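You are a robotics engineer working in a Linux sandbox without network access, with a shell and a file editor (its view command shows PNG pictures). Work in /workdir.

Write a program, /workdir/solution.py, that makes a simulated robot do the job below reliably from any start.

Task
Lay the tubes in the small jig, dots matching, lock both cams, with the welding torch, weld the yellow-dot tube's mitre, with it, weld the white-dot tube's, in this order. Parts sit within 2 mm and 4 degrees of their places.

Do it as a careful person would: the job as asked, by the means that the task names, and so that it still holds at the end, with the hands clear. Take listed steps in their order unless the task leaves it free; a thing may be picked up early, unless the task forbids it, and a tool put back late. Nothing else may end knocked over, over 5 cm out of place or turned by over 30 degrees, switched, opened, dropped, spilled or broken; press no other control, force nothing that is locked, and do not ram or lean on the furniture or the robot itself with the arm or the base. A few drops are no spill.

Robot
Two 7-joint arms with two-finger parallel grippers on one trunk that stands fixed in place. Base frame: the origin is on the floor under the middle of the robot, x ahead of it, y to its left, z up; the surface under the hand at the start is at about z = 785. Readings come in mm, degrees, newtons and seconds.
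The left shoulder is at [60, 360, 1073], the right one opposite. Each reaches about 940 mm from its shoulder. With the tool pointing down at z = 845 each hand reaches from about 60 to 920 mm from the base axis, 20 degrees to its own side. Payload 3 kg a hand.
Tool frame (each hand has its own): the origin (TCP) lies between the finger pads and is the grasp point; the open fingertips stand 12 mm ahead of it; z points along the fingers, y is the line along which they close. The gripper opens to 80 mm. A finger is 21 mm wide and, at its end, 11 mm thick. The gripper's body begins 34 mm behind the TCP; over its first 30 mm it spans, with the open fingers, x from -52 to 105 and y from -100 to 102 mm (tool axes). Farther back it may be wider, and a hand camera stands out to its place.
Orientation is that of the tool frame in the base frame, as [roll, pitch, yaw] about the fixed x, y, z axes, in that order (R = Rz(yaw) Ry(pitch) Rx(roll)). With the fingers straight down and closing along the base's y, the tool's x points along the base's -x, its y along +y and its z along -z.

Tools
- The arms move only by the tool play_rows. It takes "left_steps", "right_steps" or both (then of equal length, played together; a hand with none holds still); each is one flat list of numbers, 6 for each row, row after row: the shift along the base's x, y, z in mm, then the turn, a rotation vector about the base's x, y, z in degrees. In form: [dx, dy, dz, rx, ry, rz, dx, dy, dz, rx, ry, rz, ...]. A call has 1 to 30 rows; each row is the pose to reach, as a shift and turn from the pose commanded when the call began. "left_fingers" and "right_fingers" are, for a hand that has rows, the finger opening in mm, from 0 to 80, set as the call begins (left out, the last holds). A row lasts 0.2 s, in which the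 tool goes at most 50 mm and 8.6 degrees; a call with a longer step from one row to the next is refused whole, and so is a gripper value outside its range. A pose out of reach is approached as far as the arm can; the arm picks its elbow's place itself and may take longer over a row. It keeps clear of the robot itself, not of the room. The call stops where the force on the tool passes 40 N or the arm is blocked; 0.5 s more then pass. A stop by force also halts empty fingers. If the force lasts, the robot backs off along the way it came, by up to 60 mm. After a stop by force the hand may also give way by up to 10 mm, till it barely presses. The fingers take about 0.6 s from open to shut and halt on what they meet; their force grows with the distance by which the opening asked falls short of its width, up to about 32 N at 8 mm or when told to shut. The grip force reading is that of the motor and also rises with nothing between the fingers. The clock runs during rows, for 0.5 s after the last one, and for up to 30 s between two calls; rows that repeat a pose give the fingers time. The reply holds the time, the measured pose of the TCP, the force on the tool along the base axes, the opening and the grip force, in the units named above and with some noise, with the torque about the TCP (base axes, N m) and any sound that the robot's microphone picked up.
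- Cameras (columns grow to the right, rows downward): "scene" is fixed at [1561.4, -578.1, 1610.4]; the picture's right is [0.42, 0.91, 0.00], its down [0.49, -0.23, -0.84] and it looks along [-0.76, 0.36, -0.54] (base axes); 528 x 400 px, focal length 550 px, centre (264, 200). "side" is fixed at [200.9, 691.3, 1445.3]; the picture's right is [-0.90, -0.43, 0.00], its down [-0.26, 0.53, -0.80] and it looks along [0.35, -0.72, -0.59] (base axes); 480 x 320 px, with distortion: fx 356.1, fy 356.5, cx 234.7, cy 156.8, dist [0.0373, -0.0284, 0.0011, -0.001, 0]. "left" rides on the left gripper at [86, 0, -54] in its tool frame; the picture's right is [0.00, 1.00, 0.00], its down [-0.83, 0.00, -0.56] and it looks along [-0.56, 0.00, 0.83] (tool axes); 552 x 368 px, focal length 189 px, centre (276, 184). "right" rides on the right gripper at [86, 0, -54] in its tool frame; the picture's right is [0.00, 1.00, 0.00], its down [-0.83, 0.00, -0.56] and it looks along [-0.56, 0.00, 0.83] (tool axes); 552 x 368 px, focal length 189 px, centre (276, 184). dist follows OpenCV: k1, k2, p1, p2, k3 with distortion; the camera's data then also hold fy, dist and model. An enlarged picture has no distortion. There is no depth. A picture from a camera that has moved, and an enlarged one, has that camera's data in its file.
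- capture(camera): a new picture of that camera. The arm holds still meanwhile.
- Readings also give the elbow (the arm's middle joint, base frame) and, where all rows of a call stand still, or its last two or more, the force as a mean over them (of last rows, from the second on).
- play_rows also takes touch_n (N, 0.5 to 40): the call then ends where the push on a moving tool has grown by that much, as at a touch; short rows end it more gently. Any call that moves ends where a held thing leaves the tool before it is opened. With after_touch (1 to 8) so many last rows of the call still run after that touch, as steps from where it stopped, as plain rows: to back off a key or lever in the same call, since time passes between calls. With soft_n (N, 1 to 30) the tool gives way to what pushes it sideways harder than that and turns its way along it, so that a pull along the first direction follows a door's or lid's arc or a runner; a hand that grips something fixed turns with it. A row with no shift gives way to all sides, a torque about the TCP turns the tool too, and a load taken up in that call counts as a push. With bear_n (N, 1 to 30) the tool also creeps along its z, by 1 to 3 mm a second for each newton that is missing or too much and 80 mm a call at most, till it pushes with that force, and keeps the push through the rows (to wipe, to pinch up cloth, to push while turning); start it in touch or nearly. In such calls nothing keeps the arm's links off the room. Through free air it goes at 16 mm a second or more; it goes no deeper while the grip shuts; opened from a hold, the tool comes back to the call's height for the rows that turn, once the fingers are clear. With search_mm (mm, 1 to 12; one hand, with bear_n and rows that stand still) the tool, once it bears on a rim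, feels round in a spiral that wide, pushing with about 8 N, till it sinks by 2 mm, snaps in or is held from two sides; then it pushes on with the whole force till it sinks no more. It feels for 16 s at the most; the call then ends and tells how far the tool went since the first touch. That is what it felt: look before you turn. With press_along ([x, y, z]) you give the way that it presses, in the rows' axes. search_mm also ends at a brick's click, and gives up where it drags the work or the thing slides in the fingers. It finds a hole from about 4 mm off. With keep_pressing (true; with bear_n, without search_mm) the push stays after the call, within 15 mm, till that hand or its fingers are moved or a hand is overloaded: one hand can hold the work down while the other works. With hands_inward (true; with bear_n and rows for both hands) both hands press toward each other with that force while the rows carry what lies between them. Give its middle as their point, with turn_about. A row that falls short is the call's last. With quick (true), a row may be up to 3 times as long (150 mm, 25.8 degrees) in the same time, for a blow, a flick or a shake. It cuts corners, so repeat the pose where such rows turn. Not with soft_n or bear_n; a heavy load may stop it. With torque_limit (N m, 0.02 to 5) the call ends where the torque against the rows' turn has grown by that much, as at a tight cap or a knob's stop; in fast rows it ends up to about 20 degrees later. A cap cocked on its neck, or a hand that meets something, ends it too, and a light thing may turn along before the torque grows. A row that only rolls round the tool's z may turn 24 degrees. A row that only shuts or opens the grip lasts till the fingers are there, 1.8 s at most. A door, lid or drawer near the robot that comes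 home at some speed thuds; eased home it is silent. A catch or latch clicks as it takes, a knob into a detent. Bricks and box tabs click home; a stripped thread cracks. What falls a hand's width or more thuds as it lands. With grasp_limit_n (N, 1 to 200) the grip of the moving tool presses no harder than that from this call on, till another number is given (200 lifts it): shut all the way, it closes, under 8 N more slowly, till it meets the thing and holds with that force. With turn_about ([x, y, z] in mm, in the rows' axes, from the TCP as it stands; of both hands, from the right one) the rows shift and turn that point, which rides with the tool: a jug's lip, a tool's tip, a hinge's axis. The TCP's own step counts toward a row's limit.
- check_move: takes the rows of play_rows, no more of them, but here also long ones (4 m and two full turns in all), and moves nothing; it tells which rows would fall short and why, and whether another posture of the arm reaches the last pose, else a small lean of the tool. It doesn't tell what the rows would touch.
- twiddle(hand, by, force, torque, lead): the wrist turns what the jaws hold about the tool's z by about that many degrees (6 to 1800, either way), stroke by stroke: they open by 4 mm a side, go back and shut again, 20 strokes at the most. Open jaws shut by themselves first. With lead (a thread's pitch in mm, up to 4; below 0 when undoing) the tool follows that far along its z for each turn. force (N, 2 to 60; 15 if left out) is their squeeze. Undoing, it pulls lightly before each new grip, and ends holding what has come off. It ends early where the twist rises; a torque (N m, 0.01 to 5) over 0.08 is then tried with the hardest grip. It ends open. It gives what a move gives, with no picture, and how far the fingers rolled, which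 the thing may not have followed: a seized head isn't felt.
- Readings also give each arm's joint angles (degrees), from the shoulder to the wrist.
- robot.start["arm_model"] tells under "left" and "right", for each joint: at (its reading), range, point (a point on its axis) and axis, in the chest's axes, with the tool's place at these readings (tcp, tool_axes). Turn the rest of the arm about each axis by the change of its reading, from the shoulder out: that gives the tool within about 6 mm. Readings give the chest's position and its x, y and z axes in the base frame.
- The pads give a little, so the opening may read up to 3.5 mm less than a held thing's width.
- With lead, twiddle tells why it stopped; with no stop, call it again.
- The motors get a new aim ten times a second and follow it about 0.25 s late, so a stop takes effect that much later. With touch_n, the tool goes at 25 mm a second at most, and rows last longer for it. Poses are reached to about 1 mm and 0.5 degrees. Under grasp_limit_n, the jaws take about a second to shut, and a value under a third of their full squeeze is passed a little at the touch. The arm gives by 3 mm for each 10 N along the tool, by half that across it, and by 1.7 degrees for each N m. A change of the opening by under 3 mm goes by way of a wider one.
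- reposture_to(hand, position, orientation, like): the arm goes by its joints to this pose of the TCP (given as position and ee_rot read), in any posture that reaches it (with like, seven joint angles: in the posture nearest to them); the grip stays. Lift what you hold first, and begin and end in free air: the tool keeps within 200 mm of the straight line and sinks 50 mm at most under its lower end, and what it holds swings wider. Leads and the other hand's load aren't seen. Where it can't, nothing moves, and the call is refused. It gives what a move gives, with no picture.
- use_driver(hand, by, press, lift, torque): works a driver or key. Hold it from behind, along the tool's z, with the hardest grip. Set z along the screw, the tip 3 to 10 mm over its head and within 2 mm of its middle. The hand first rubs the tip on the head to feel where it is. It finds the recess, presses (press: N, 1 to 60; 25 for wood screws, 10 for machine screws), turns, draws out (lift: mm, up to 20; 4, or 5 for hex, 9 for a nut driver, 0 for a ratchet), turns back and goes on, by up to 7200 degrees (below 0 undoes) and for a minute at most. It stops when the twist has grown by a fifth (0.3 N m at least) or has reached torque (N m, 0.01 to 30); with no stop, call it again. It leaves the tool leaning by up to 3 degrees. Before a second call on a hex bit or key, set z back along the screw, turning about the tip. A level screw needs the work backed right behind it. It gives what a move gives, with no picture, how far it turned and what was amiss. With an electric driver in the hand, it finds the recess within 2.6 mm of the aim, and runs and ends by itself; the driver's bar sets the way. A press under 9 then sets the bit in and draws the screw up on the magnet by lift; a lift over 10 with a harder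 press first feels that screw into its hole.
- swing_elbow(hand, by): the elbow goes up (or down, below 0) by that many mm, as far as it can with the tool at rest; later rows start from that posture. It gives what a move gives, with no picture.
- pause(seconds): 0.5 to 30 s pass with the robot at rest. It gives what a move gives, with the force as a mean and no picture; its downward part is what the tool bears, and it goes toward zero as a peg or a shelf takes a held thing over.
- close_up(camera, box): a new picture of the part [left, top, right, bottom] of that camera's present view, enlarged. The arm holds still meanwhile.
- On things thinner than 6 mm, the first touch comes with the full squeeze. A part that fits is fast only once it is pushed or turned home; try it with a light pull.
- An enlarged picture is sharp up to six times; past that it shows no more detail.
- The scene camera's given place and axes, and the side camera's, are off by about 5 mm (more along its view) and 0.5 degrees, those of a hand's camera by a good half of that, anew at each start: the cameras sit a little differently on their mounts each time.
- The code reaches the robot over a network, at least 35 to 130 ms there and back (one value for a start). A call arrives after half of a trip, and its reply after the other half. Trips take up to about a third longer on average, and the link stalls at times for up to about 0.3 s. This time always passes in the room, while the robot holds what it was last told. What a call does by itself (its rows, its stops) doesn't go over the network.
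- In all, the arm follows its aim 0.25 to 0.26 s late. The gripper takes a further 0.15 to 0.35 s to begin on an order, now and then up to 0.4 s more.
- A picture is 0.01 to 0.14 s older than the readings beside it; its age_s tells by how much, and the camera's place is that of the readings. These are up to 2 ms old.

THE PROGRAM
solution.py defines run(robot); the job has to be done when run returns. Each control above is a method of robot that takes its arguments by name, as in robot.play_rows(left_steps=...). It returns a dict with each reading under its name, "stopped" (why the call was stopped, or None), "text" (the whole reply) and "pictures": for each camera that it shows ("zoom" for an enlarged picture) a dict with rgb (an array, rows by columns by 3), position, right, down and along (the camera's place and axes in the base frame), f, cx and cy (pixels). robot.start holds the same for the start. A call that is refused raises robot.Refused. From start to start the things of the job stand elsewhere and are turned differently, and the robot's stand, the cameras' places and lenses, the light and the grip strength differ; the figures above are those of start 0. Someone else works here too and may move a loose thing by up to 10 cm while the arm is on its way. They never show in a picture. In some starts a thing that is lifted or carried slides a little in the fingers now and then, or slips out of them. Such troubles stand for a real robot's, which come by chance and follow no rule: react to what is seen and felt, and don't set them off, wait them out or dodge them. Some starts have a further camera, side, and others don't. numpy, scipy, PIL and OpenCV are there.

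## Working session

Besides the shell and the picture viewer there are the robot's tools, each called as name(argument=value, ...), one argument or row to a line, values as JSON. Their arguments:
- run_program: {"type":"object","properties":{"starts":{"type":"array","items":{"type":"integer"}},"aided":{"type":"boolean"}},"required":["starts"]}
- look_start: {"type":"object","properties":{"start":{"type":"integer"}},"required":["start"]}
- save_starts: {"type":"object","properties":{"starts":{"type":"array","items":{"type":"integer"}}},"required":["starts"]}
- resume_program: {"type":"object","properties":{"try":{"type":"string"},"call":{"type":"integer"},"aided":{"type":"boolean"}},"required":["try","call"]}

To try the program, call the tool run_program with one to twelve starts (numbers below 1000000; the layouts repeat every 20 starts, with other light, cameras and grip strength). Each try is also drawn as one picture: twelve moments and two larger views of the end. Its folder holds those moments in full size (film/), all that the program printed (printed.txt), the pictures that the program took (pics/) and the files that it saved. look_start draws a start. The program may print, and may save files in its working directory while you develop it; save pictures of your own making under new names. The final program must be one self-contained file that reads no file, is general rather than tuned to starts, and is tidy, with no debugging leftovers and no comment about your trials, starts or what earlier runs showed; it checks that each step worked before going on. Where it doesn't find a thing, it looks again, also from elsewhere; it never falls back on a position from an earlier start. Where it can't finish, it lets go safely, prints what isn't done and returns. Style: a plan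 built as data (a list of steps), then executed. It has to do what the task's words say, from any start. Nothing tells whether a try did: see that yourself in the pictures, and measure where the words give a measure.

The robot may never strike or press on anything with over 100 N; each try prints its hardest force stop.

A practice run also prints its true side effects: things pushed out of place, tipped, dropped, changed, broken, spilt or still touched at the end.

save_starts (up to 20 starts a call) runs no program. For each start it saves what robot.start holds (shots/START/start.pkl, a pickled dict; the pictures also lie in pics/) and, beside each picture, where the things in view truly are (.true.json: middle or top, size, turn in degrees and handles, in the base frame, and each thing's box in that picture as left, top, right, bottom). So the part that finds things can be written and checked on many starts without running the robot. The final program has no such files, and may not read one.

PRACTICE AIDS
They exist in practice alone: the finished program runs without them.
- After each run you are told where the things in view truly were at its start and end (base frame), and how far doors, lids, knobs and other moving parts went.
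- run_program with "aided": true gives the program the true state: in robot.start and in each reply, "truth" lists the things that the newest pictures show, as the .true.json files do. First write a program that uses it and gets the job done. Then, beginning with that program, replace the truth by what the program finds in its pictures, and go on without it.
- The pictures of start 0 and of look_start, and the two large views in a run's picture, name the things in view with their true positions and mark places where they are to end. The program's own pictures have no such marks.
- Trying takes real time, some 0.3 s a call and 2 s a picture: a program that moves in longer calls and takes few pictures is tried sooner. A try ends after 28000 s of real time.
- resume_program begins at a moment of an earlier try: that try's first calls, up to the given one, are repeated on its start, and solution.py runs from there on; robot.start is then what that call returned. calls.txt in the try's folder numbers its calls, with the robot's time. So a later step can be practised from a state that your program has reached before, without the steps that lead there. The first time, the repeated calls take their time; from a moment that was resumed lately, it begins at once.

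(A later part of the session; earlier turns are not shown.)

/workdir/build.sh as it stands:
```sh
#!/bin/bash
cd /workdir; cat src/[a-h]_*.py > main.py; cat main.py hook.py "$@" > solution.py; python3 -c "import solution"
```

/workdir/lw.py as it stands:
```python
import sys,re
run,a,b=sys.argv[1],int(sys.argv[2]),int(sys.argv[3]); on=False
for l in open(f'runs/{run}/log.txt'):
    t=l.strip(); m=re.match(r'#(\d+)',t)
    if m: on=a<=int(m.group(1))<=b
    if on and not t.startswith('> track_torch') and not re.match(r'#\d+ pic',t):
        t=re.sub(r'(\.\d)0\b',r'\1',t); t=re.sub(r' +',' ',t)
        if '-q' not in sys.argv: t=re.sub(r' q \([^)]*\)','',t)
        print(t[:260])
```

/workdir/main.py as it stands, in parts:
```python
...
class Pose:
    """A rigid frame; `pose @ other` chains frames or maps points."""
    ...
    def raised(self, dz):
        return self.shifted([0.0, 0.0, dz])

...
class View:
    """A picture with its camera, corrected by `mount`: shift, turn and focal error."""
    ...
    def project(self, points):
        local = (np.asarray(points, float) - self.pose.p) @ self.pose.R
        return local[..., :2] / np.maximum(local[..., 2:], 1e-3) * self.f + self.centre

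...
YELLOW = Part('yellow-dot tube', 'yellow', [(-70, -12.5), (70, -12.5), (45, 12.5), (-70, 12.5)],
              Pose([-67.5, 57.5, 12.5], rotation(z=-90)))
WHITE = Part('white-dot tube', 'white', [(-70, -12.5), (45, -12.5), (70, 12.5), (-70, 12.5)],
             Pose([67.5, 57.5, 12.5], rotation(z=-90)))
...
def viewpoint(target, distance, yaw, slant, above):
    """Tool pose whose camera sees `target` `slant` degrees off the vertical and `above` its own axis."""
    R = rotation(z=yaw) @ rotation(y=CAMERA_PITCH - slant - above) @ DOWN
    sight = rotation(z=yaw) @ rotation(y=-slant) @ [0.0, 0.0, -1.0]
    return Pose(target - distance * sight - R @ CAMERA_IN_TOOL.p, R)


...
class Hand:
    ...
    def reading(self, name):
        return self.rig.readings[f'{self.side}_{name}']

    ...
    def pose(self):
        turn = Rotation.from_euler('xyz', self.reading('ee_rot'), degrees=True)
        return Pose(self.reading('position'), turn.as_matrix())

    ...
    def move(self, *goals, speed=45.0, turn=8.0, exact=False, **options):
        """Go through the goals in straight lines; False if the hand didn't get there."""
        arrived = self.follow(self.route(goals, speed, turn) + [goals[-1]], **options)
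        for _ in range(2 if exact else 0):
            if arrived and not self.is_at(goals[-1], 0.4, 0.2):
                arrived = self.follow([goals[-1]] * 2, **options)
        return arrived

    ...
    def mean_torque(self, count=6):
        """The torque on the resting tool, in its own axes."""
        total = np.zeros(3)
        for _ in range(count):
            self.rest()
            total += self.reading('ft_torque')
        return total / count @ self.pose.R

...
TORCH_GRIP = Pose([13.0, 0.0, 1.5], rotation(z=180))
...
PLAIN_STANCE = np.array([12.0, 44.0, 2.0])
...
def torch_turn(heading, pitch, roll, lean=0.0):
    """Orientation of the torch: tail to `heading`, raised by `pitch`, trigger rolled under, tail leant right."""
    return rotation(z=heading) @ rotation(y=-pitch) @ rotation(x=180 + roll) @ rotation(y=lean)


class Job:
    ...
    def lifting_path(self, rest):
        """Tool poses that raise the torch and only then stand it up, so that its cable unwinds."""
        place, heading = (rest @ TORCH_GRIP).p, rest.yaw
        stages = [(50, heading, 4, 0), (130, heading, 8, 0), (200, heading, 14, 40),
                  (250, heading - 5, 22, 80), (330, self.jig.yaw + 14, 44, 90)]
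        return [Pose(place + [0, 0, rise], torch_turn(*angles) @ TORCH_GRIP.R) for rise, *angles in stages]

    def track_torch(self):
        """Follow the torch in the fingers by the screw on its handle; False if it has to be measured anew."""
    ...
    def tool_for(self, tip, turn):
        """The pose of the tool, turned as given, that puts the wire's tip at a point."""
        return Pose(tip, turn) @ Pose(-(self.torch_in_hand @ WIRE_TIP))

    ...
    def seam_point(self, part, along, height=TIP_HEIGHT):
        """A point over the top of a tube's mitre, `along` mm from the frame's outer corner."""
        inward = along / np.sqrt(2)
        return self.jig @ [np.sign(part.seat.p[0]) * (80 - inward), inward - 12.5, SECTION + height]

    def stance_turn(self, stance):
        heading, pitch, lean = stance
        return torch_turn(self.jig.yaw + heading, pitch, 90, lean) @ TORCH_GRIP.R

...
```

View /workdir/v/m.png

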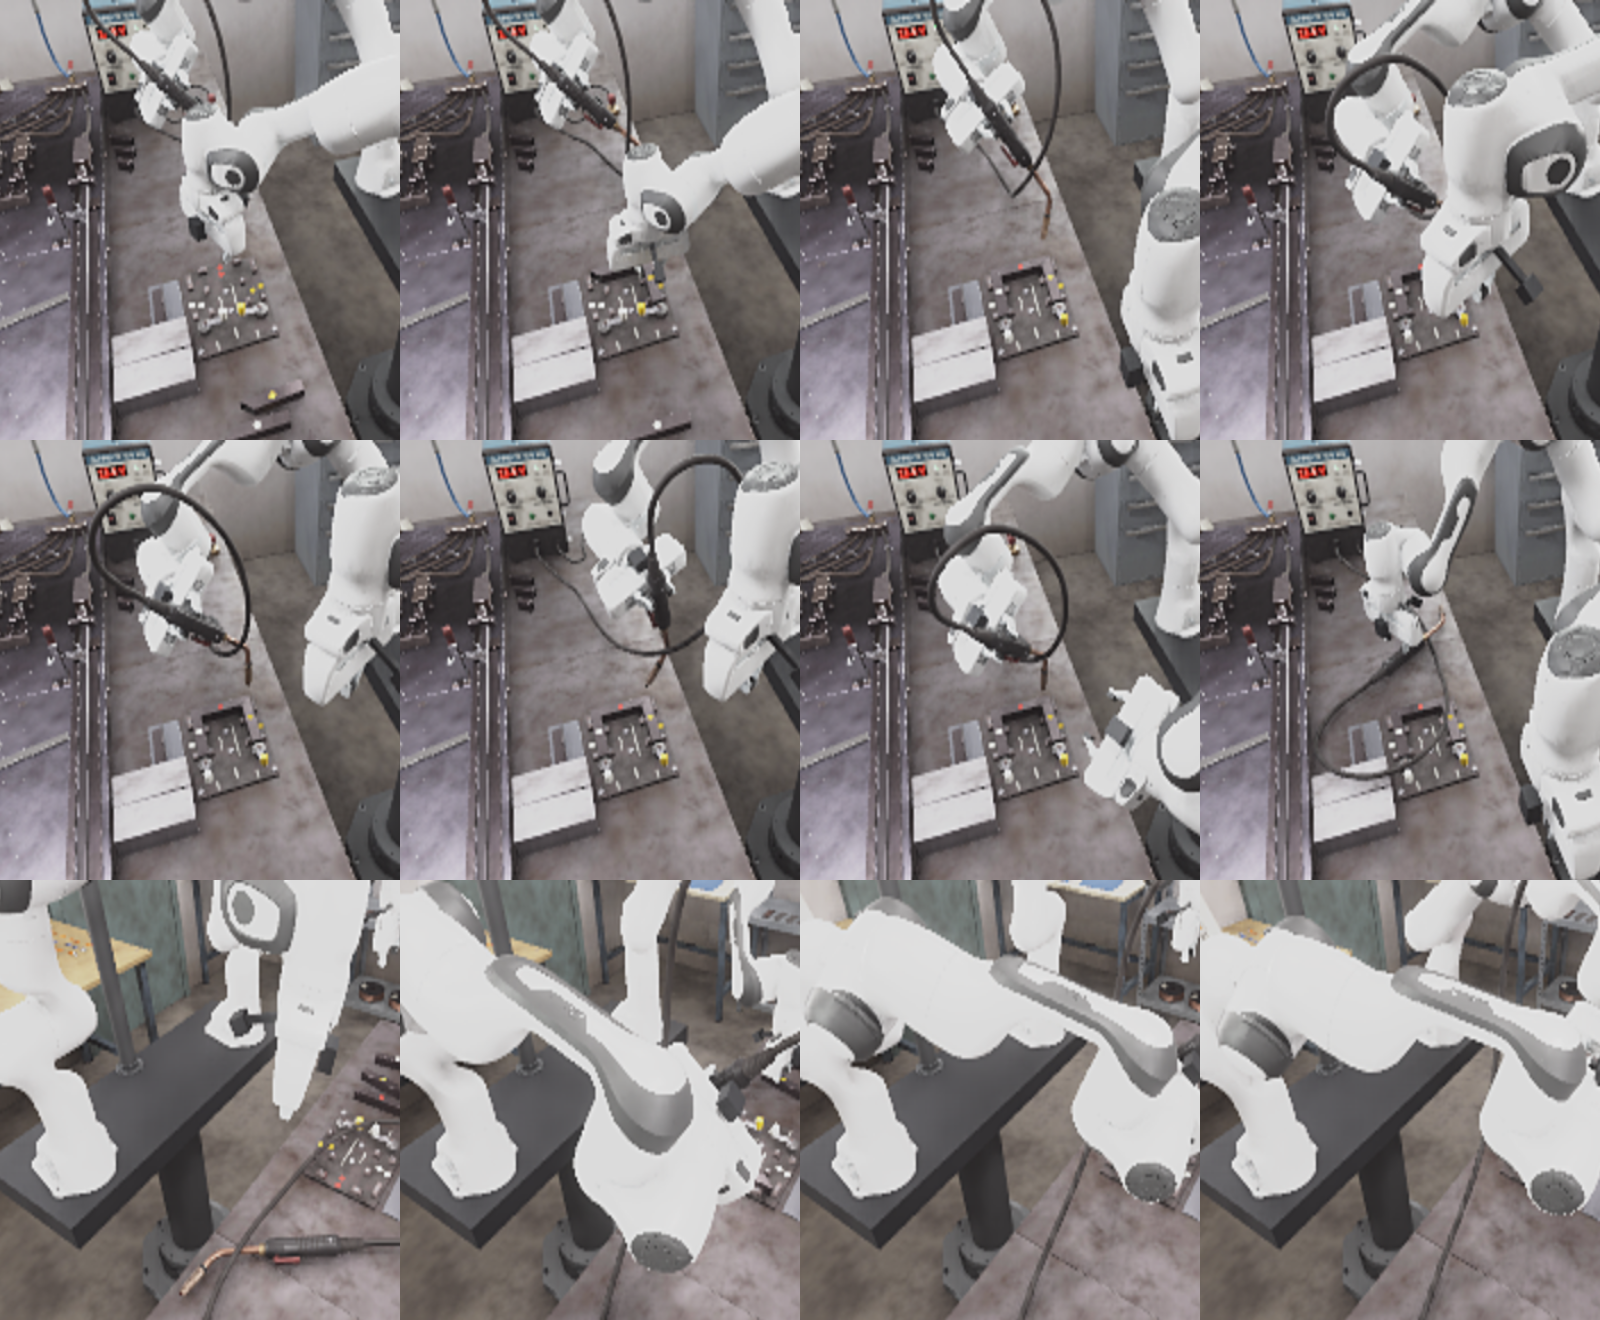

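```bash
cd /workdir; cat > t53.py <<'E'
import glob,re,sys
for r in sorted(sum([glob.glob('runs/'+p) for p in sys.argv[1:]],[])):
    try: L=open(r+'/log.txt').read().split('\n')
    except: continue
    lay=int(r.split('start')[1])%20; out=[]
    for i,l in enumerate(L):
        if l.strip().startswith('< pick_torch'):
            s=''
            for m in L[i-2:i]:
                g=re.search(r'#(\d+).*F \(([^)]*)\) T \[([^]]*)\]',m)
                if g: s+=' #%s F(%s) T[%s]'%(g.group(1),g.group(2).replace('0 ',' '),re.sub(' +',' ',g.group(3)))
            t=next((m for m in L[i:] if '< mean_torque' in m),'')
            tw=next((m for m in L[i:] if '< track_torch' in m),'')
            out.append(s+' | '+t.strip()[13:]+' tw '+(tw.split('[')[-1].split()[1] if tw else ''))
    if lay in (1,4,9) or '-a' in sys.argv:
        for o in out: print(r[5:],lay,o)
E
python3 t53.py '03[5-9]*' '04*'
```

```text
038_start101 1  #25 F(0.6 -0.2 -8.40) T[ 0.16 0.13 -0.07] #26 F(0.4 -0.2 -7.20) T[ 0.08 0. -0.07] |  [ 0.06 -0.05 -0.04] tw 15.6
039_start84 4  #26 F(-0.5 0.6 -6.90) T[0.23 0.1 0.09] #27 F(0.3 -0.2 -6.60) T[ 0.15 0.11 -0.01] |  tw 20.6
039_start84 4  #47 F(0.3 0.3 -7.20) T[0.3 0.12 0.04] #48 F(1.0 -0.5 -7.70) T[ 0.19 0.1 -0.07] |  tw 0.
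039_start84 4  #76 F(0.6 0.7 -7.10) T[0.33 0.14 0.03] #77 F(-0.1 0.6 -6.60) T[ 0.19 0.13 -0.08] |  tw 0.
039_start84 4  #105 F(-0.1 0.0 -6.70) T[ 0.27 0.11 -0.01] #106 F(-0.2 0.0 -6.50) T[ 0.18 0.13 -0.15] |  tw 0.
039_start84 4  #134 F(0.1 0.0 -6.10) T[0.3 0.13 0.07] #135 F(0.6 1.0 -7.10) T[ 0.19 0.09 -0.08] |  tw 0.
039_start84 4  #163 F(-0.2 -0.3 -7.10) T[0.28 0.11 0.01] #164 F(-0.2 -0.5 -7.80) T[ 0.17 0.08 -0.07] |  tw 0.
039_start84 4  #184 F(-0.9 -0.3 -7.60) T[0.27 0.13 0.04] #185 F(0.0 -0.4 -6.90) T[ 0.14 0.09 -0.09] |  tw 0.
039_start84 4  #205 F(-0.1 0.0 -8.10) T[0.31 0.12 0.09] #206 F(0.3 0.3 -7.60) T[ 0.19 0.1 -0.1 ] |  tw 0.
039_start84 4  #234 F(1.1 1.3 -6.60) T[0.26 0.11 0.01] #235 F(-0.8 0.8 -7.00) T[ 0.17 0.15 -0.11] |  tw 0.
039_start84 4  #263 F(0.3 0.1 -7.40) T[0.29 0.16 0.06] #264 F(0.0 -0.4 -6.90) T[ 0.15 0.14 -0.15] |  tw 0.
039_start84 4  #292 F(-0.5 0.3 -7.80) T[0.3 0.13 0.02] #293 F(-0.8 0.1 -8.50) T[ 0.21 0.1 -0.08] |  tw 0.
039_start84 4  #321 F(0.7 0.4 -7.20) T[0.35 0.11 0.09] #322 F(-0.2 0.4 -7.50) T[ 0.2 0.12 -0.1 ] |  tw 0.
039_start84 4  #350 F(0.5 0.4 -7.20) T[0.24 0.08 0.03] #351 F(-0.3 0.3 -6.90) T[ 0.21 0.13 -0.13] |  tw 0.
039_start84 4  #379 F(0.1 -0.2 -6.70) T[ 0.27 0.12 -0.01] #380 F(0.1 0.3 -7.00) T[ 0.18 0.13 -0.11] |  tw 0.
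039_start84 4  #407 F(0.5 -0.4 -7.10) T[0.3 0.14 0.11] #408 F(0.6 0.1 -7.20) T[ 0.16 0.13 -0.11] |  tw 0.
039_start84 4  #436 F(0.8 1.6 -5.80) T[0.3 0.13 0.04] #437 F(-0.2 0.2 -6.70) T[ 0.18 0.09 -0.13] |  tw 0.
039_start84 4  #464 F(0.0 0.3 -7.60) T[0.33 0.11 0.12] #465 F(-0.7 -0.1 -7.40) T[ 0.17 0.14 -0.09] |  tw 0.
039_start84 4  #492 F(0.0 -0.4 -7.10) T[0.27 0.16 0.11] #493 F(0.7 0.3 -7.00) T[ 0.18 0.11 -0.09] |  tw 0.
039_start84 4  #520 F(-0.6 0.3 -7.00) T[0.25 0.14 0.02] #521 F(-0.8 -0.6 -7.50) T[ 0.18 0.12 -0.09] |  tw 0.
039_start84 4  #548 F(0.4 -0.5 -7.40) T[0.27 0.18 0.09] #549 F(-0.4 0.6 -7.00) T[ 0.18 0.14 -0.13] |  tw 0.
039_start84 4  #576 F(0.5 0.3 -6.90) T[0.27 0.14 0.07] #577 F(-0.2 0.3 -7.50) T[ 0.18 0.12 -0.13] |  tw 0.
039_start84 4  #604 F(0.5 0.7 -6.40) T[0.32 0.15 0.08] #605 F(0.3 0.1 -6.70) T[ 0.19 0.11 -0.11] |  tw 0.
039_start84 4  #632 F(0.4 0.2 -6.50) T[0.31 0.18 0.07] #633 F(1.2 0.1 -6.80) T[ 0.17 0.13 -0.11] |  tw 0.
039_start84 4  #661 F(-0.2 0.1 -6.60) T[ 0.32 0.12 -0.01] #662 F(0.5 -0.3 -8.60) T[ 0.18 0.09 -0.09] |  tw 0.
039_start84 4  #689 F(0.6 0.0 -5.90) T[0.3 0.18 0.04] #690 F(1.0 0.1 -7.80) T[ 0.2 0.11 -0.11] |  tw 0.
040_start41 1  #25 F(0.4 0.2 -8.00) T[ 0.14 0.06 -0.04] #26 F(-0.5 0.1 -6.90) T[ 0.06 -0.05 -0.1 ] |  tw 6.7
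040_start49 9  #26 F(-0.5 0.3 -7.60) T[ 0.19 0.02 -0.07] #27 F(-1.2 0.2 -6.80) T[ 0.15 0.06 -0.1 ] |  tw 16.3
040_start64 4  #26 F(0.2 0.3 -7.40) T[ 0.32 0.27 -0.32] #27 F(-0.7 0.4 -7.00) T[ 0.2 0.11 -0.03] |  tw 0.3
040_start84 4  #26 F(-0.1 0.8 -7.50) T[0.18 0.1 0.04] #27 F(-0.9 -0.3 -6.70) T[ 0.16 0.13 -0.03] |  tw 21.7
041_start121 1  #25 F(0.7 -0.3 -8.40) T[ 0.14 0.09 -0.05] #26 F(-1.1 0.4 -7.40) T[ 0.05 -0.02 -0.07] |  [ 0.02 -0.05 -0.04] tw 9.9
041_start124 4  #26 F(0.7 1.0 -7.50) T[ 0.15 0.03 -0.17] #27 F(-0.9 0.0 -7.60) T[ 0.14 0.09 -0.16] |  [ 0.07 -0.02 -0.18] tw 4.4
041_start129 9  #26 F(-0.7 0.8 -7.70) T[ 0.18 -0.02 -0.12] #27 F(-0.9 1.0 -7.10) T[ 0.14 -0. -0.12] |  [ 0.06 -0.03 -0.14] tw 4.8
041_start144 4  #26 F(0.8 -0.3 -7.00) T[0.21 0.13 0.09] #27 F(0.1 0.6 -6.50) T[ 0.09 0.14 -0.02] |  [ 0.16  0.16 -0.01] tw 18.6
041_start144 4  #306 F(-0.3 -0.6 -7.70) T[0.28 0.11 0.01] #307 F(0.4 0.0 -7.30) T[ 0.14 0.12 -0.1 ] |  [ 0.05  0.01 -0.21] tw 0.
042_start124 4  #26 F(0.3 0.0 -7.30) T[0.22 0.13 0.04] #27 F(-0.1 0.1 -6.20) T[ 0.14 0.1 -0.02] |  [ 0.16  0.15 -0.01] tw 17.9
045_start161 1  #25 F(0.1 -0.2 -8.30) T[ 0.18 0.13 -0.07] #26 F(0.1 0.1 -6.70) T[ 0.06 0.02 -0.02] |  [ 0.02 -0.06 -0.03] tw 14.3
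045_start169 9  #26 F(-0.7 -0.5 -7.60) T[ 0.14 0.05 -0.14] #27 F(-0.7 0.5 -6.60) T[ 0.13 0.03 -0.11] |  [ 0.1   0.02 -0.11] tw 13.4
046_start181 1  #25 F(0.4 0.2 -7.90) T[ 0.11 0.1 -0.07] #26 F(0.3 0.7 -6.80) T[ 0.06 -0.05 -0.04] |  [ 0.01 -0.06 -0.04] tw 11.6
046_start184 4  #26 F(-0.6 0.1 -7.20) T[ 0.16 -0. -0.12] #27 F(0.0 -0.7 -7.50) T[ 0.14 0.09 -0.15] |  [ 0.07  0.   -0.16] tw 9.7
046_start189 9  #26 F(-0.2 1.1 -7.60) T[ 0.15 -0.07 -0.11] #27 F(-0.2 0.5 -7.30) T[ 0.17 0.2 -0.17] |  [ 0.05 -0.01 -0.15] tw -4.9
049_start201 1  #25 F(0.2 -0.3 -7.60) T[ 0.15 0.12 -0.08] #26 F(0.1 1.0 -8.00) T[ 0.05 0.03 -0.04] |  [ 0.04 -0.07 -0.05] tw 13.8
049_start204 4  #26 F(0.0 0.6 -7.10) T[0.24 0.1 0.06] #27 F(-0.9 1.4 -7.20) T[0.15 0.14 0.01] |  [0.16 0.16 0.01] tw 25.2
049_start204 4  #405 F(0.2 0.6 -7.20) T[0.22 0.14 0.04] #406 F(0.6 0.3 -7.40) T[ 0.13 0.06 -0.12] |  [ 0.09  0.09 -0.12] tw -12.5
049_start204 4  #731 F(-0.1 -0.4 -7.30) T[0.17 0.08 0.05] #732 F(0.0 -0.2 -7.40) T[ 0.16 0.07 -0.05] |  [ 0.12  0.1  -0.09] tw -6.6
049_start204 4  #971 F(0.5 -0.6 -6.50) T[0.29 0.12 0. ] #972 F(0.9 0.1 -7.70) T[ 0.2 0.13 -0.11] |  [ 0.06  0.   -0.18] tw 0.
049_start209 9  #25 F(0.9 -0.1 -8.00) T[ 0.25 0.01 -0.21] #26 F(0.4 0.8 -7.70) T[ 0.18 0.06 -0.13] |  [ 0.11  0.02 -0.1 ] tw 14.7
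```

```bash
cd /workdir; python3 t53.py '04[6-9]*' -a | grep -vE " (1|4|9)  #"; python3 lw.py 049_start204 12 32 | cut -c1-200
```

```text
046_start166 6  #137 F(-0.4 -0.7 -6.30) T[0.02 0.09 0.1 ] #138 F(0.7 0.1 -6.90) T[-0.04 0.1 0.34] |  [ 0.01 -0.03  0.33] tw 2.
046_start172 12  #141 F(-0.4 -0.3 -6.60) T[-0.05 0.04 0.06] #142 F(0.7 0.7 -7.40) T[-0.02 0.07 0.27] |  [ 0.04 -0.06  0.3 ] tw 2.
046_start173 13  #213 F(-0.6 0.8 -7.10) T[-0.01 0.09 0.1 ] #214 F(1.0 0.5 -6.60) T[-0.02 0.06 0.35] |  [ 0.06 -0.04  0.32] tw 0.6
047_start182 2  #141 F(-0.2 -0.5 -5.20) T[-0.04 0.08 0.1 ] #142 F(0.3 0.7 -7.00) T[-0.01 0.06 0.32] |  [ 0.05 -0.06  0.29] tw 5.4
047_start185 5  #142 F(0.8 -0.2 -6.10) T[-0.03 0.04 0.08] #143 F(0.2 0.7 -6.30) T[-0.01 0.03 0.31] |  [ 0.07 -0.09  0.3 ] tw 1.1
047_start187 7  #232 F(-0.5 0.5 -6.60) T[0.02 0.05 0.08] #233 F(0.0 -1.6 -7.10) T[-0.02 0.05 0.35] |  [ 0.07 -0.05  0.3 ] tw -3.9
047_start191 11  #140 F(0.3 0.1 -4.90) T[-0.05 -0.01 0.04] #141 F(0.3 -0.1 -7.30) T[0.02 0.03 0.24] |  [ 0.06 -0.05  0.25] tw 4.4
047_start194 14  #153 F(-0.1 -0.5 -6.70) T[-0. 0.1 0.06] #154 F(0.7 0.3 -6.60) T[0.01 0.07 0.31] |  [ 0.04 -0.06  0.32] tw -1.3
047_start199 19  #183 F(1.2 -1.2 -7.00) T[-0.07 0.11 0.07] #184 F(1.4 0.0 -7.90) T[-0.03 0.05 0.36] |  [ 0.03 -0.06  0.32] tw 0.3
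048_start180 0  #147 F(0.8 0.5 -5.50) T[-0.05 0.09 0.12] #148 F(-0.2 -0.4 -6.90) T[-0. 0.08 0.36] |  [ 0.05 -0.05  0.32] tw 1.1
048_start188 8  #165 F(-0.3 0.0 -6.10) T[-0.05 0.1 0.09] #166 F(1.1 0.5 -6.40) T[-0.01 0.05 0.32] |  [ 0.08 -0.11  0.34] tw -5.5
048_start195 15  #148 F(0.4 0.3 -6.40) T[0.04 0.07 0.09] #149 F(1.2 -0.5 -7.10) T[0.03 0.07 0.31] |  [ 0.04 -0.01  0.31] tw 2.3
048_start196 16  #237 F(0.0 -0.8 -5.70) T[-0.01 0.01 0.01] #238 F(0.7 0.2 -7.30) T[0.02 0.05 0.23] |  [ 0.07 -0.03  0.24] tw 5.4
048_start197 17  #141 F(-0.3 0.2 -6.30) T[0.01 0.02 0.07] #142 F(0.8 -0.1 -6.30) T[-0.01 0.09 0.31] |  [ 0.03 -0.04  0.3 ] tw 1.9
048_start198 18  #139 F(-0.3 0.3 -6.10) T[-0.05 0.09 0.09] #140 F(0.5 -0.2 -6.50) T[-0.03 0.07 0.36] |  [ 0.02 -0.06  0.33] tw 2.1
049_start215 15  #201 F(0.3 0.6 -6.50) T[-0.01 0.05 0.05] #202 F(0.8 0.1 -6.50) T[-0. 0.07 0.3 ] |  [ 0.05 -0.03  0.3 ] tw 1.8
049_start217 17  #141 F(-0.2 -0.1 -5.50) T[-0.01 0.11 0.06] #142 F(0.3 0.1 -6.20) T[-0.02 0.03 0.3 ] |  [ 0.06 -0.03  0.29] tw 2.6
049_start219 19  #138 F(0.5 -0.1 -6.90) T[-0.01 0.06 0.07] #139 F(0.4 -0.9 -6.50) T[-0.02 0.1 0.38] |  [ 0.04 -0.05  0.34] tw 1.5
#12 20.5 play (r 15 (651.2 -26.0 920.5) F (-0.2 0.1 0.6) T [ 0.01 0.01 -0.03] gap 80.3)
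= calibrate ([-1.15 1.44 -2.68 0.11 0.01 0.02 0.02] <[665.5 -87.2 795.7] [ 0. 0. -0.2]>)
< calibrate (. . .)
= cable_across 0.86
= cable_across 0.77
= cable_across 0.9
< find_jig None
> clear_jig
> take_torch
> pick_torch
#15 24.1 play (l 2 (540.2 439.6 1056.1) F (-0.9 0.2 -0.5) T [ 0. 0.03 -0.02] gap 80.0)
> find_torch
#16 29.9 play (r 26 (651.9 -310.9 1136.0) F (-0.3 -0.4 -0.2) T [-0. -0.01 -0.01] gap 80.3)
= search_torch (<[ 679.7 -295.7 803.5] [-178.8 -0.2 33.6]> 0.52)
< find_torch <[ 679.7 -295.7 803.5] [-178.8 -0.2 33.6]>
#19 35.3 play (r 11 (689.3 -286.1 858.4) F (-0.2 -1.2 -0.9) T [-0.01 0. -0.01] gap 60.1)
#22 37.6 play (r 2 (693.2 -290.0 836.5) F (-0.7 0.5 -0.7) T [-0. -0. -0.01] gap 60.1)
#23 39.6 play (r 7 (689.9 -289.0 801.2) F (-0.2 0.1 -0.7) T [0.02 0.04 0.04] gap 60.1)
#24 41.4 play (r 4 (689.5 -288.9 800.8) F (0.4 -0.8 -0.2) T [-0.03 0.01 -0.03] gap 34.9)
#25 46.2 play (r 21 (689.3 -286.3 997.2) F (0.3 -0.3 -7.2) T [0.27 0.18 0.01] gap 34.9)
#26 51.0 play (r 21 (692.6 -289.5 1043.8) F (0.0 0.6 -7.1) T [0.24 0.1 0.06] gap 34.9)
#27 55.3 play (r 19 (691.0 -288.6 1131.0) F (-0.9 1.4 -7.2) T [0.15 0.14 0.01] gap 34.9)
< pick_torch None
< take_torch None
< clear_jig None
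> measure_jig
> calibrate
#28 59.7 play (l 19 (678.3 -36.3 931.6) F (-0.2 -0.2 1.4) T [-0.02 0.01 -0.02] gap 80.0)
#31 64.9 play (l 17 (619.0 -12.2 940.1) F (0.2 0.0 -0.1) T [ 0.04 0.02 -0.02] gap 80.0)
```

```bash
cd /workdir; cat res.py; echo ------; cat x13.py; echo -----; cat x12.py | head -50; cat runs/049_start204/calls.txt | head -3; cat src/a_core.py | sed -n 1,116p
```

```text
#!/usr/bin/env python3
"""res.py RUN CALL extra.py : build solution.py that restores the job's state at that call and runs dev(job)"""
import sys,pickle,subprocess,numpy as np
run,call,extra=sys.argv[1],int(sys.argv[2]),sys.argv[3]
D=pickle.load(open(f'/workdir/runs/{run}/log.pkl','rb'))
if 'states' in D:
    st=[s for n,s in D['states'] if n<=call][-1]
else:
    L=[e for e in D['log'] if e['n']<=call+2]
    st=dict(jig=L[-1]['jig'],torch_in_hand=L[-1]['held'],mounts={e['hand']:e['mount'] for e in L},torch_rest=(np.array([621.9,-248.5,803.5]),np.array([[.795,.606,0],[.606,-.795,0],[0,0,-1.]])))
open('/tmp/res_extra.py','w').write(f'''
_STATE=_pk.loads({pickle.dumps(st,0)!r})
def _resume(robot):
    job=Job(robot); robot.n={call}
    for k,v in _STATE.items():
        if k=='mounts':
            for h,m in v.items(): getattr(job,h).mount=m
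        else: setattr(job,k,_thaw(v))
    dev(job)
_run=_resume
'''+open(extra).read())
subprocess.run(['/workdir/build.sh','/tmp/res_extra.py'])
------
_bare=Job.bare_stretches
def _bare2(s,part):
    mid=s.seam_point(part,DIAGONAL/2,0.5); y=-45 if part is YELLOW else -135
    for yaw,slant in [(y,40),(y,22),(-90,15)]:
        _ST['stack'].append('extra:%s:%d:%d'%(part.colour,yaw,slant)); s.left.look(mid,220,yaw,slant,radius=30); _ST['stack'].pop()
    return _bare(s,part)
Job.bare_stretches=_bare2
-----
def probe(job):
    job.park(job.left); job.take_torch(); rob=job.rig.robot
    def note(*a):
        with open('probe.txt','a') as o: print(*a,file=o)
    def state():
        job.left.rest(); F=np.array(job.left.reading('wrist_force'))@job.left.pose.R; T={}
        for cam in ('scene','left'):
            T.update({t['name']:t for t in rob.r.capture(camera=cam).get('truth') or []})
            if 'gas nozzle' in T: break
        return F,job.left.pose,job.right.pose,job.tip,T
    for part in (YELLOW,WHITE):
        if not (job.hover(part) and job.measure_tip()): continue
        rest=job.trigger_pose(0)
        job.face_torch(rest,TRIGGER_OPENING); job.left.feel_toward(rest,5,step=5); job.track_torch()
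        job.guide_torch([np.zeros(3)]*3,[0]*3)
        F0,L0,R0,t0,T0=state(); note(part.colour,'tool R',np.round(R0.R,2).tolist(),'held',job.torch_in_hand.p,T0.get('gas nozzle'),T0.get('torch trigger'))
        def row(tag):
            click='click' in job.rig.readings['text']
            F,L,R,t,T=state(); n=T.get('gas nozzle'); g=T.get('torch trigger')
            note(tag,'F',np.round(F,1),'left',np.round((L.p-L0.p)@L0.R,1),'right',np.round((R.p-R0.p)@R0.R,1),'tip',np.round((t-t0)@R0.R,1),
                 'nozzle',n and T0.get('gas nozzle') and np.round((np.array(n['centre'])-T0['gas nozzle']['centre'])@R0.R,1),g and {k:v for k,v in g.items() if k in('angle','turned','value','joint','position')},'CLICK'*click)
        for k in range(2):
            job.guide_torch([np.zeros(3)]*4,[2,3,4.2,4.2]); row('ready')
            job.guide_torch([np.zeros(3)]*3,[11,10,10]); row('pressed')
            job.left.move(job.left.pose@Pose([0,10,0])); row('off')
        job.guide_torch([np.zeros(3)]*3,[0]*3); row('zero'); last=0
        for push in (2,3,4,5,6,7,8,9,10,8,7,6,5,4,3,2):
            step=np.r_[-(push-last)*L0.R[:,1],0,0,0]; last=push
            job.rig.readings=rob.play_rows(left_steps=step.tolist()*2); row(push)
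        job.left.move(job.left.pose@Pose([0,4,0])); job.back_away()
        job.right.move(job.right.pose.shifted([0,-90,50]),speed=20); job.park(job.left)
    job.put_torch_back()
PLAN=PLAN[:3]+[('probe',probe)]
1 1.8 s play_rows
2 3.8 s play_rows
3 4.8 s pause
"""Lay three mitred tubes in the small jig, lock its cams and weld the two mitres.

The left hand lays the tubes, turns the cams and pulls the torch's trigger; the right hand holds the torch.
Everything is found in the pictures of the hand cameras. Lengths are in mm and angles in degrees.
The steps are listed in PLAN, at the end of the file.
"""

from copy import copy
from itertools import product

import cv2
import numpy as np
from scipy.optimize import least_squares
from scipy.spatial.transform import Rotation


# ---------------------------------------------------------------- geometry

def rotation(x=0.0, y=0.0, z=0.0):
    """Matrix of a rotation vector given in degrees."""
    return Rotation.from_rotvec([x, y, z], degrees=True).as_matrix()


def rotation_vector(matrix):
    return Rotation.from_matrix(matrix).as_rotvec(degrees=True)


def norm(vector):
    return float(np.linalg.norm(vector))


def unit(vectors):
    vectors = np.asarray(vectors, float)
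    return vectors / np.maximum(np.linalg.norm(vectors, axis=-1, keepdims=True), 1e-9)


def wrap(angle):
    return (angle + 180.0) % 360.0 - 180.0


def bearing(vector):
    return float(np.degrees(np.arctan2(vector[1], vector[0])))


class Pose:
    """A rigid frame; `pose @ other` chains frames or maps points."""

    def __init__(self, p=(0.0, 0.0, 0.0), R=None):
        self.p = np.array(p, float)
        self.R = np.eye(3) if R is None else R

    def __matmul__(self, other):
        if isinstance(other, Pose):
            return Pose(self.p + self.R @ other.p, self.R @ other.R)
        return np.asarray(other, float) @ self.R.T + self.p

    @property
    def inverse(self):
        return Pose(-self.R.T @ self.p, self.R.T)

    @property
    def yaw(self):
        return bearing(self.R[:, 0])

    def shifted(self, vector):
        return Pose(self.p + vector, self.R)

    def raised(self, dz):
        return self.shifted([0.0, 0.0, dz])

    def at_height(self, z):
        return self.raised(z - self.p[2])

    def gap_to(self, other):
        """Distance in mm and angle in degrees to another pose."""
        return norm(other.p - self.p), norm(rotation_vector(other.R @ self.R.T))


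DOWN = np.diag([-1.0, 1.0, -1.0])
CAMERA_PITCH = 34.2
CAMERA_IN_TOOL = Pose([86.0, 0.0, -54.4], rotation(y=-CAMERA_PITCH) @ rotation(z=90))


# ---------------------------------------------------------------- pictures

class View:
    """A picture with its camera, corrected by `mount`: shift, turn and focal error."""

    def __init__(self, picture, mount, stated=None):
        self.picture = picture
        self.rgb = picture['rgb']
        stated = stated or Pose(picture['position'], np.c_[picture['right'], picture['down'], picture['along']])
        self.pose = stated @ Pose(mount[:3], rotation(*mount[3:6]))
        self.f = picture['f'] * (1.0 + mount[6] / 100.0)
        self.centre = np.array([picture['cx'], picture['cy']])

    def within(self, frame):
        """The same view, with points given in another frame."""
        view = copy(self)
        view.pose = frame.inverse @ self.pose
        return view

    def project(self, points):
        local = (np.asarray(points, float) - self.pose.p) @ self.pose.R
        return local[..., :2] / np.maximum(local[..., 2:], 1e-3) * self.f + self.centre

    def rays(self, pixels):
        flat = (np.asarray(pixels, float) - self.centre) / self.f
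        return unit(np.concatenate([flat, np.ones_like(flat[..., :1])], -1) @ self.pose.R.T)

    def sample(self, image, points):
        """Values of an image of this view at 3-D points; zero outside the picture."""
        pixels = (self.project(points) - 0.5).astype(np.float32)
        grid = pixels.reshape(-1, pixels.shape[-2], 2)
        values = cv2.remap(image, grid, None, cv2.INTER_LINEAR)
        return values.reshape(pixels.shape[:-1] + image.shape[2:])
```

```bash
cd /workdir; cat > xs.py <<'E'
_SN=[]
def snap(job,label):
    rob=job.rig.robot.r; T=job.right.mean_torque(3)
    S=rob.capture(camera='scene')['pictures']['scene']; v=View(S,np.zeros(7))
    c=v.project(np.array([660,-260,1050.])); 
    box=[int(max(c[0]-130,0)),int(max(c[1]-110,0))]; box+=[box[0]+240,box[1]+260]
    a=cv2.resize(S['rgb'][box[1]:box[3],box[0]:box[2]],(330,357),interpolation=cv2.INTER_CUBIC)
    b=rob.capture(camera='left')['pictures']['left']['rgb'][:300,110:440]
    job.track_torch()
    im=np.vstack([a,b]).copy(); cv2.putText(im,label,(2,14),0,.5,(0,255,0),2); cv2.putText(im,'%s tw%.0f'%(np.round(T,2),job.twist),(2,32),0,.5,(255,255,0),2)
    _SN.append(im); print(label,np.round(T,2),'twist %.1f'%job.twist,job.right.pose.p,job.right.reading('joint angles'))
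    n=5; ims=_SN+[0*im]*(-len(_SN)%n)
    cv2.imwrite('snaps.png',np.vstack([np.hstack(ims[i:i+n]) for i in range(0,len(ims),n)])[...,::-1])
def watch(job):
    job.left.move(viewpoint(np.array([640,-290,1020.]),480,-50,80,15))
E
cat xs.py > /tmp/e.py; cat >> /tmp/e.py <<'E'
def dev(job):
    watch(job); h=job.right; rest=Pose([679.7,-295.7,803.5],torch_turn(33.6,0,0)); rest=h.pose@TORCH_GRIP.inverse
    job.torch_in_hand=TORCH_GRIP.inverse
    snap(job,'start')
    for k,g in enumerate(job.lifting_path(rest)):
        h.move(g,speed=22,turn=6); snap(job,'stage%d'%k)
    top=h.pose
    h.move(top.raised(100),speed=22,turn=6); snap(job,'up100')
    h.move(Pose(top.raised(100).p,torch_turn(14,70,90)@TORCH_GRIP.R),speed=22,turn=6); snap(job,'pitch70')
    h.move(Pose(top.raised(100).p,torch_turn(14,70,90,-25)@TORCH_GRIP.R),speed=22,turn=6); snap(job,'lean-25')
    h.move(top,speed=22,turn=6); snap(job,'back')
E
python3 res.py 049_start204 24 /tmp/e.py
```

```text
(no output)
```

resume_program(
  try="049_start204",
  call=24,
)

```text
start 204: the program ran to its end; ended at 120 s after 80 calls; force stops 0; side effects: none; picture: runs/050_start204/film.png
truly, at the start (base frame, mm): mitred bar middle [610.0, 421.0, 797.0], turned -41.0 degrees; yellow-dot tube middle [625.0, 266.0, 797.0], turned 2.0 degrees; white-dot tube middle [672.0, 313.0, 797.0], turned -2.0 degrees; welding torch middle [644.0, -360.0, 801.0], turned -6.0 degrees; yellow cam lever middle [610.0, 60.0, 811.0], turned to 90.0 degrees (shut 0.0, open 90.0); torch cable middle [710.0, -282.0, 824.0]; torch trigger middle [656.0, -341.0, 801.0], turned to -0.0 degrees (shut 0.0, open 8.0); white cam lever middle [720.0, 60.0, 811.0], turned to 90.0 degrees (shut 0.0, open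 90.0)
truly, at the end (base frame, mm): mitred bar middle [610.0, 421.0, 797.0], turned -41.0 degrees; yellow-dot tube middle [625.0, 266.0, 797.0], turned 2.0 degrees; white-dot tube middle [672.0, 313.0, 797.0], turned -2.0 degrees; welding torch middle [655.0, -255.0, 1059.0], turned -7.0 degrees; torch trigger middle [664.0, -262.0, 1078.0], turned to -0.0 degrees (shut 0.0, open 8.0); torch cable middle [697.0, -413.0, 1078.0]; gas nozzle middle [547.0, -206.0, 940.0], turned -7.0 degrees; near clamp arm middle [1019.0, -281.0, 900.0], turned to 1.3 degrees (shut 0.0, open 85.0); near clamp handle middle [1051.0, -281.0, 950.0], turned to -0.0 degrees (shut 0.0, open 60.0); yellow cam lever middle [610.0, 60.0, 811.0], turned to 90.0 degrees (shut 0.0, open 90.0); angle bracket middle [837.0, -50.0, 804.0], turned -90.0 degrees; fillet base plate middle [820.0, -50.0, 787.0], turned -90.0 degrees; first ram pusher middle [1002.0, -466.0, 877.0], slid to 21.7 (shut 0.0, open 25.0)
truly, parts that move: yellow cam lever turns from 0 (shut) to 90 (open) degrees: 90 at the start, 90 to 90 on the way, 90 at the end; torch trigger turns from 0 (shut) to 8 (open) degrees: -0 at the start, -0 to -0 on the way, -0 at the end; white cam lever turns from 0 (shut) to 90 (open) degrees: 90 at the start, 90 to 90 on the way, 90 at the end; near clamp arm turns from 0 (shut) to 85 (open) degrees: 1.3 at the start, 1.3 to 1.3 on the way, 1.3 at the end; near clamp handle turns from 0 (shut) to 60 (open) degrees: -0 at the start, -0 to -0 on the way, -0 at the end; first ram pusher slides from 0 (shut) to 25 (open) mm: 21.7 at the start, 21.7 to 21.7 on the way, 21.7 at the end
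start [-0.02  0.01  0.01] twist 0.3 [ 690.2 -288.4  800.9] [0.5, 37.6, 6.1, 107.3, -6.5, 35.4, -23.6]
stage0 [0.08 0.   0.  ] twist -9.3 [ 688.4 -289.1  850.6] [-1.9, 30.7, 8.3, 111.5, -3.9, 35.0, -25.9]
stage1 [ 0.16 -0.04 -0.17] twist -26.8 [ 690.9 -289.2  932.1] [-4.5, 21.4, 10.8, 113.7, -0.2, 38.0, -29.0]
stage2 [0.26 0.17 0.07] twist -27.4 [ 690.8 -287.  1000.4] [-21.6, 29.8, 21.4, 92.9, 29.4, 76.7, -51.7]
stage3 [0.22 0.09 0.07] twist -27.3 [ 689.7 -287.2 1050.1] [-30.4, 48.6, 29.2, 73.2, 46.3, 107.2, -53.3]
stage4 [ 0.15  0.13 -0.01] twist -26.2 [ 690.7 -289.5 1131.6] [-38.9, 39.6, 35.3, 84.4, 59.9, 101.9, -70.9]
up100 [ 0.1   0.11 -0.07] twist -26.5 [ 690.4 -288.4 1233.5] [-40.2, 34.5, 37.8, 79.4, 64.4, 104.8, -61.5]
pitch70 [0.08 0.16 0.06] twist -25.5 [ 691.2 -290.8 1230.6] [-41.6, 34.8, 39.4, 80.0, 63.4, 103.7, -87.3]
lean-25 [ 0.05 -0.07  0.09] twist -32.8 [ 690.5 -289.3 1231.1] [-32.0, 38.1, 35.4, 61.3, 42.4, 110.7, -81.9]
back [ 0.14  0.1  -0.04] twist -31.2 [ 690.4 -289.1 1131.5] [-38.3, 39.5, 34.5, 84.3, 60.2, 102.3, -70.8]
```

View /workdir/runs/050_start204/snaps.png

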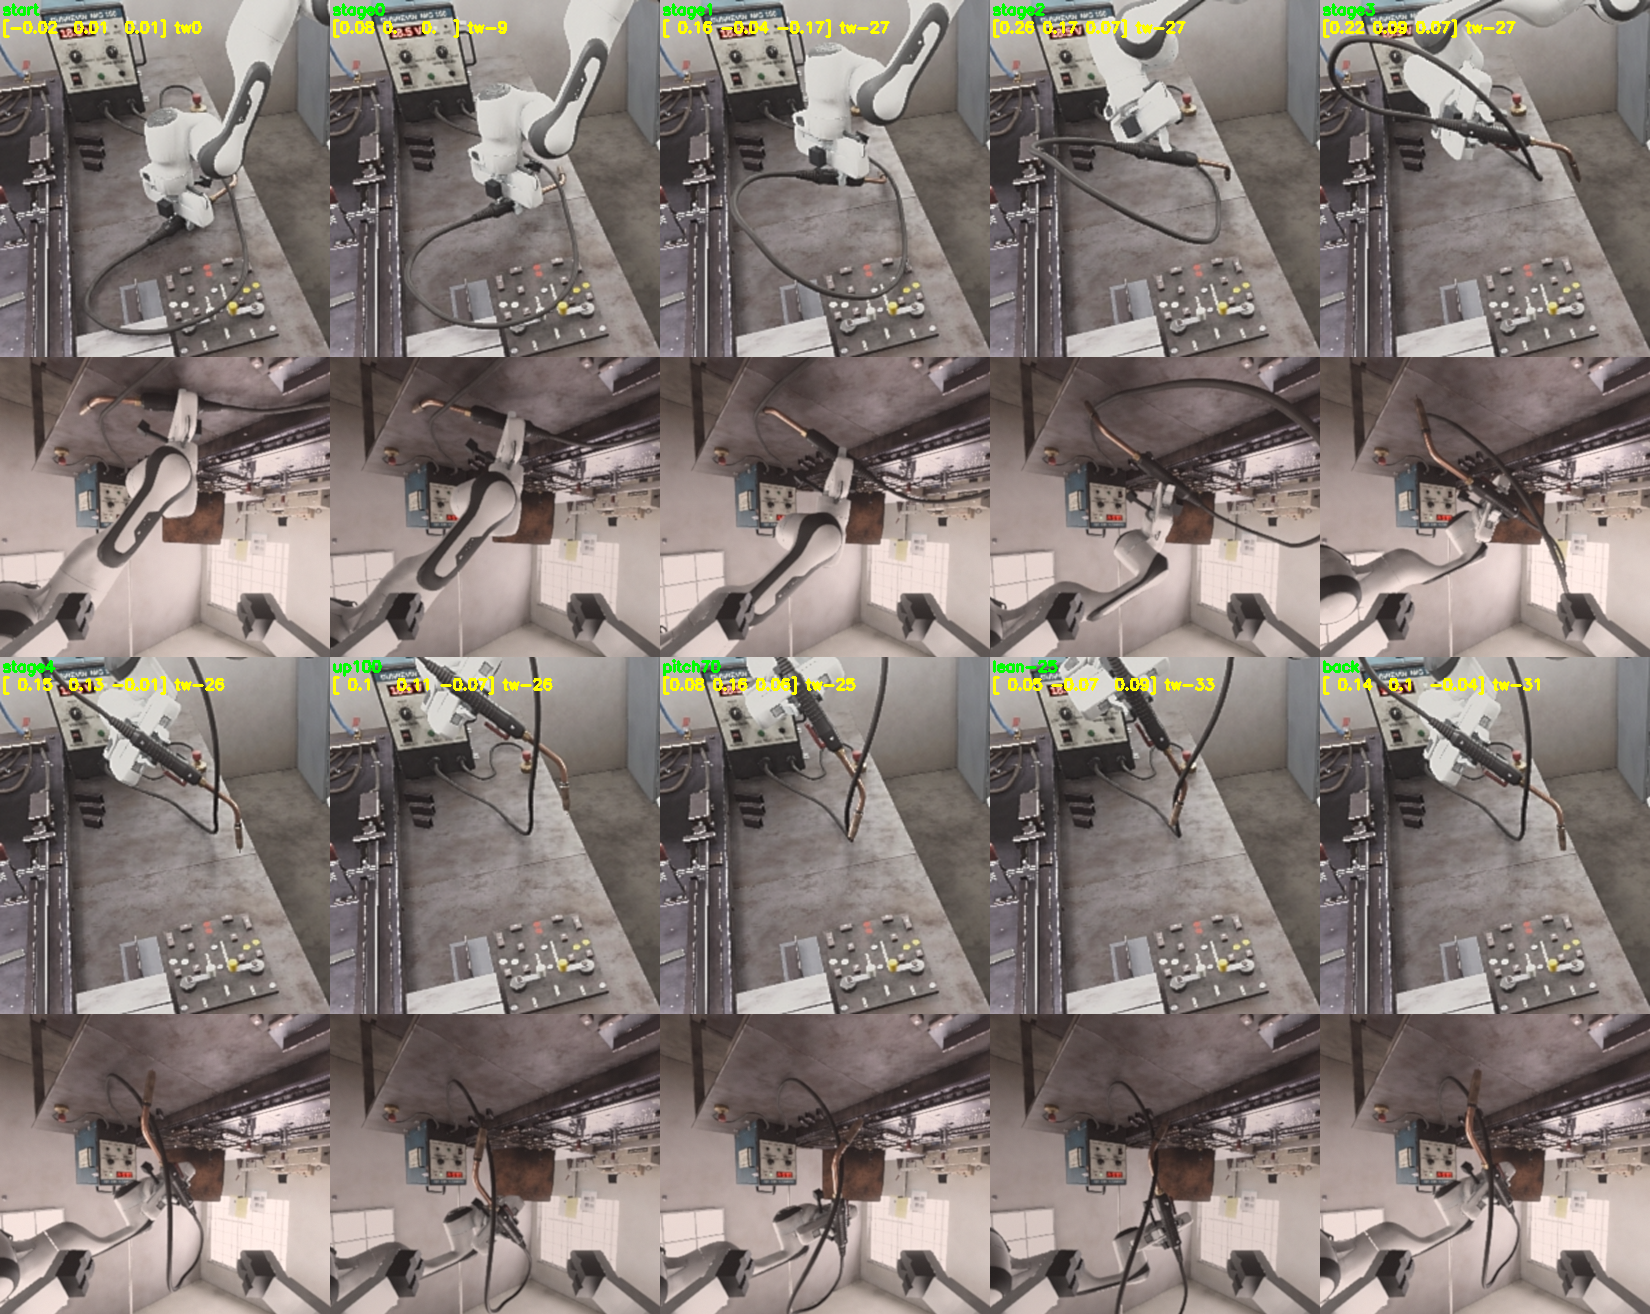

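```bash
cd /workdir; python3 lw.py 046_start184 20 28 | cut -c1-150; cat xs.py > /tmp/e.py; cat >> /tmp/e.py <<'E'
def dev(job):
    watch(job); h=job.right; rest=h.pose@TORCH_GRIP.inverse
    job.torch_in_hand=TORCH_GRIP.inverse
    snap(job,'start')
    for k,g in enumerate(job.lifting_path(rest)):
        h.move(g,speed=22,turn=6); snap(job,'stage%d'%k)
    for part in (YELLOW,WHITE):
        h.move(job.tool_for(job.seam_point(part,17,60),job.stance_turn(PLAIN_STANCE)),speed=25,turn=5); snap(job,part.colour)
E
python3 res.py 046_start184 24 /tmp/e.py
```

```text
#22 38.8 play (r 2 (687.8 -288.3 838.0) F (0.8 0.3 0.3) T [ 0.01 -0.01 0. ] gap 59.7)
#23 41.0 play (r 8 (687.9 -289.6 801.9) F (0.1 -0.6 -0.4) T [0. 0.01 0.02] gap 59.7)
#24 42.8 play (r 4 (687.9 -289.5 801.8) F (0.8 -0.6 -0.6) T [ 0.01 -0. 0.01] gap 34.7)
#25 47.7 play (r 21 (688.8 -289.0 996.7) F (1.1 0.7 -7.4) T [ 0.12 0.02 -0.12] gap 34.7)
#26 52.5 play (r 21 (687.6 -288.2 1043.5) F (-0.6 0.1 -7.2) T [ 0.16 -0. -0.12] gap 34.7)
#27 56.9 play (r 19 (688.9 -288.4 1132.5) F (0.0 -0.7 -7.5) T [ 0.14 0.09 -0.15] gap 34.7)
< pick_torch None
< take_torch None
< clear_jig None
> measure_jig
> calibrate
#28 61.3 play (l 19 (678.3 -37.1 931.8) F (0.4 -0.6 -0.1) T [ 0.01 -0.01 0.05] gap 79.9)
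```

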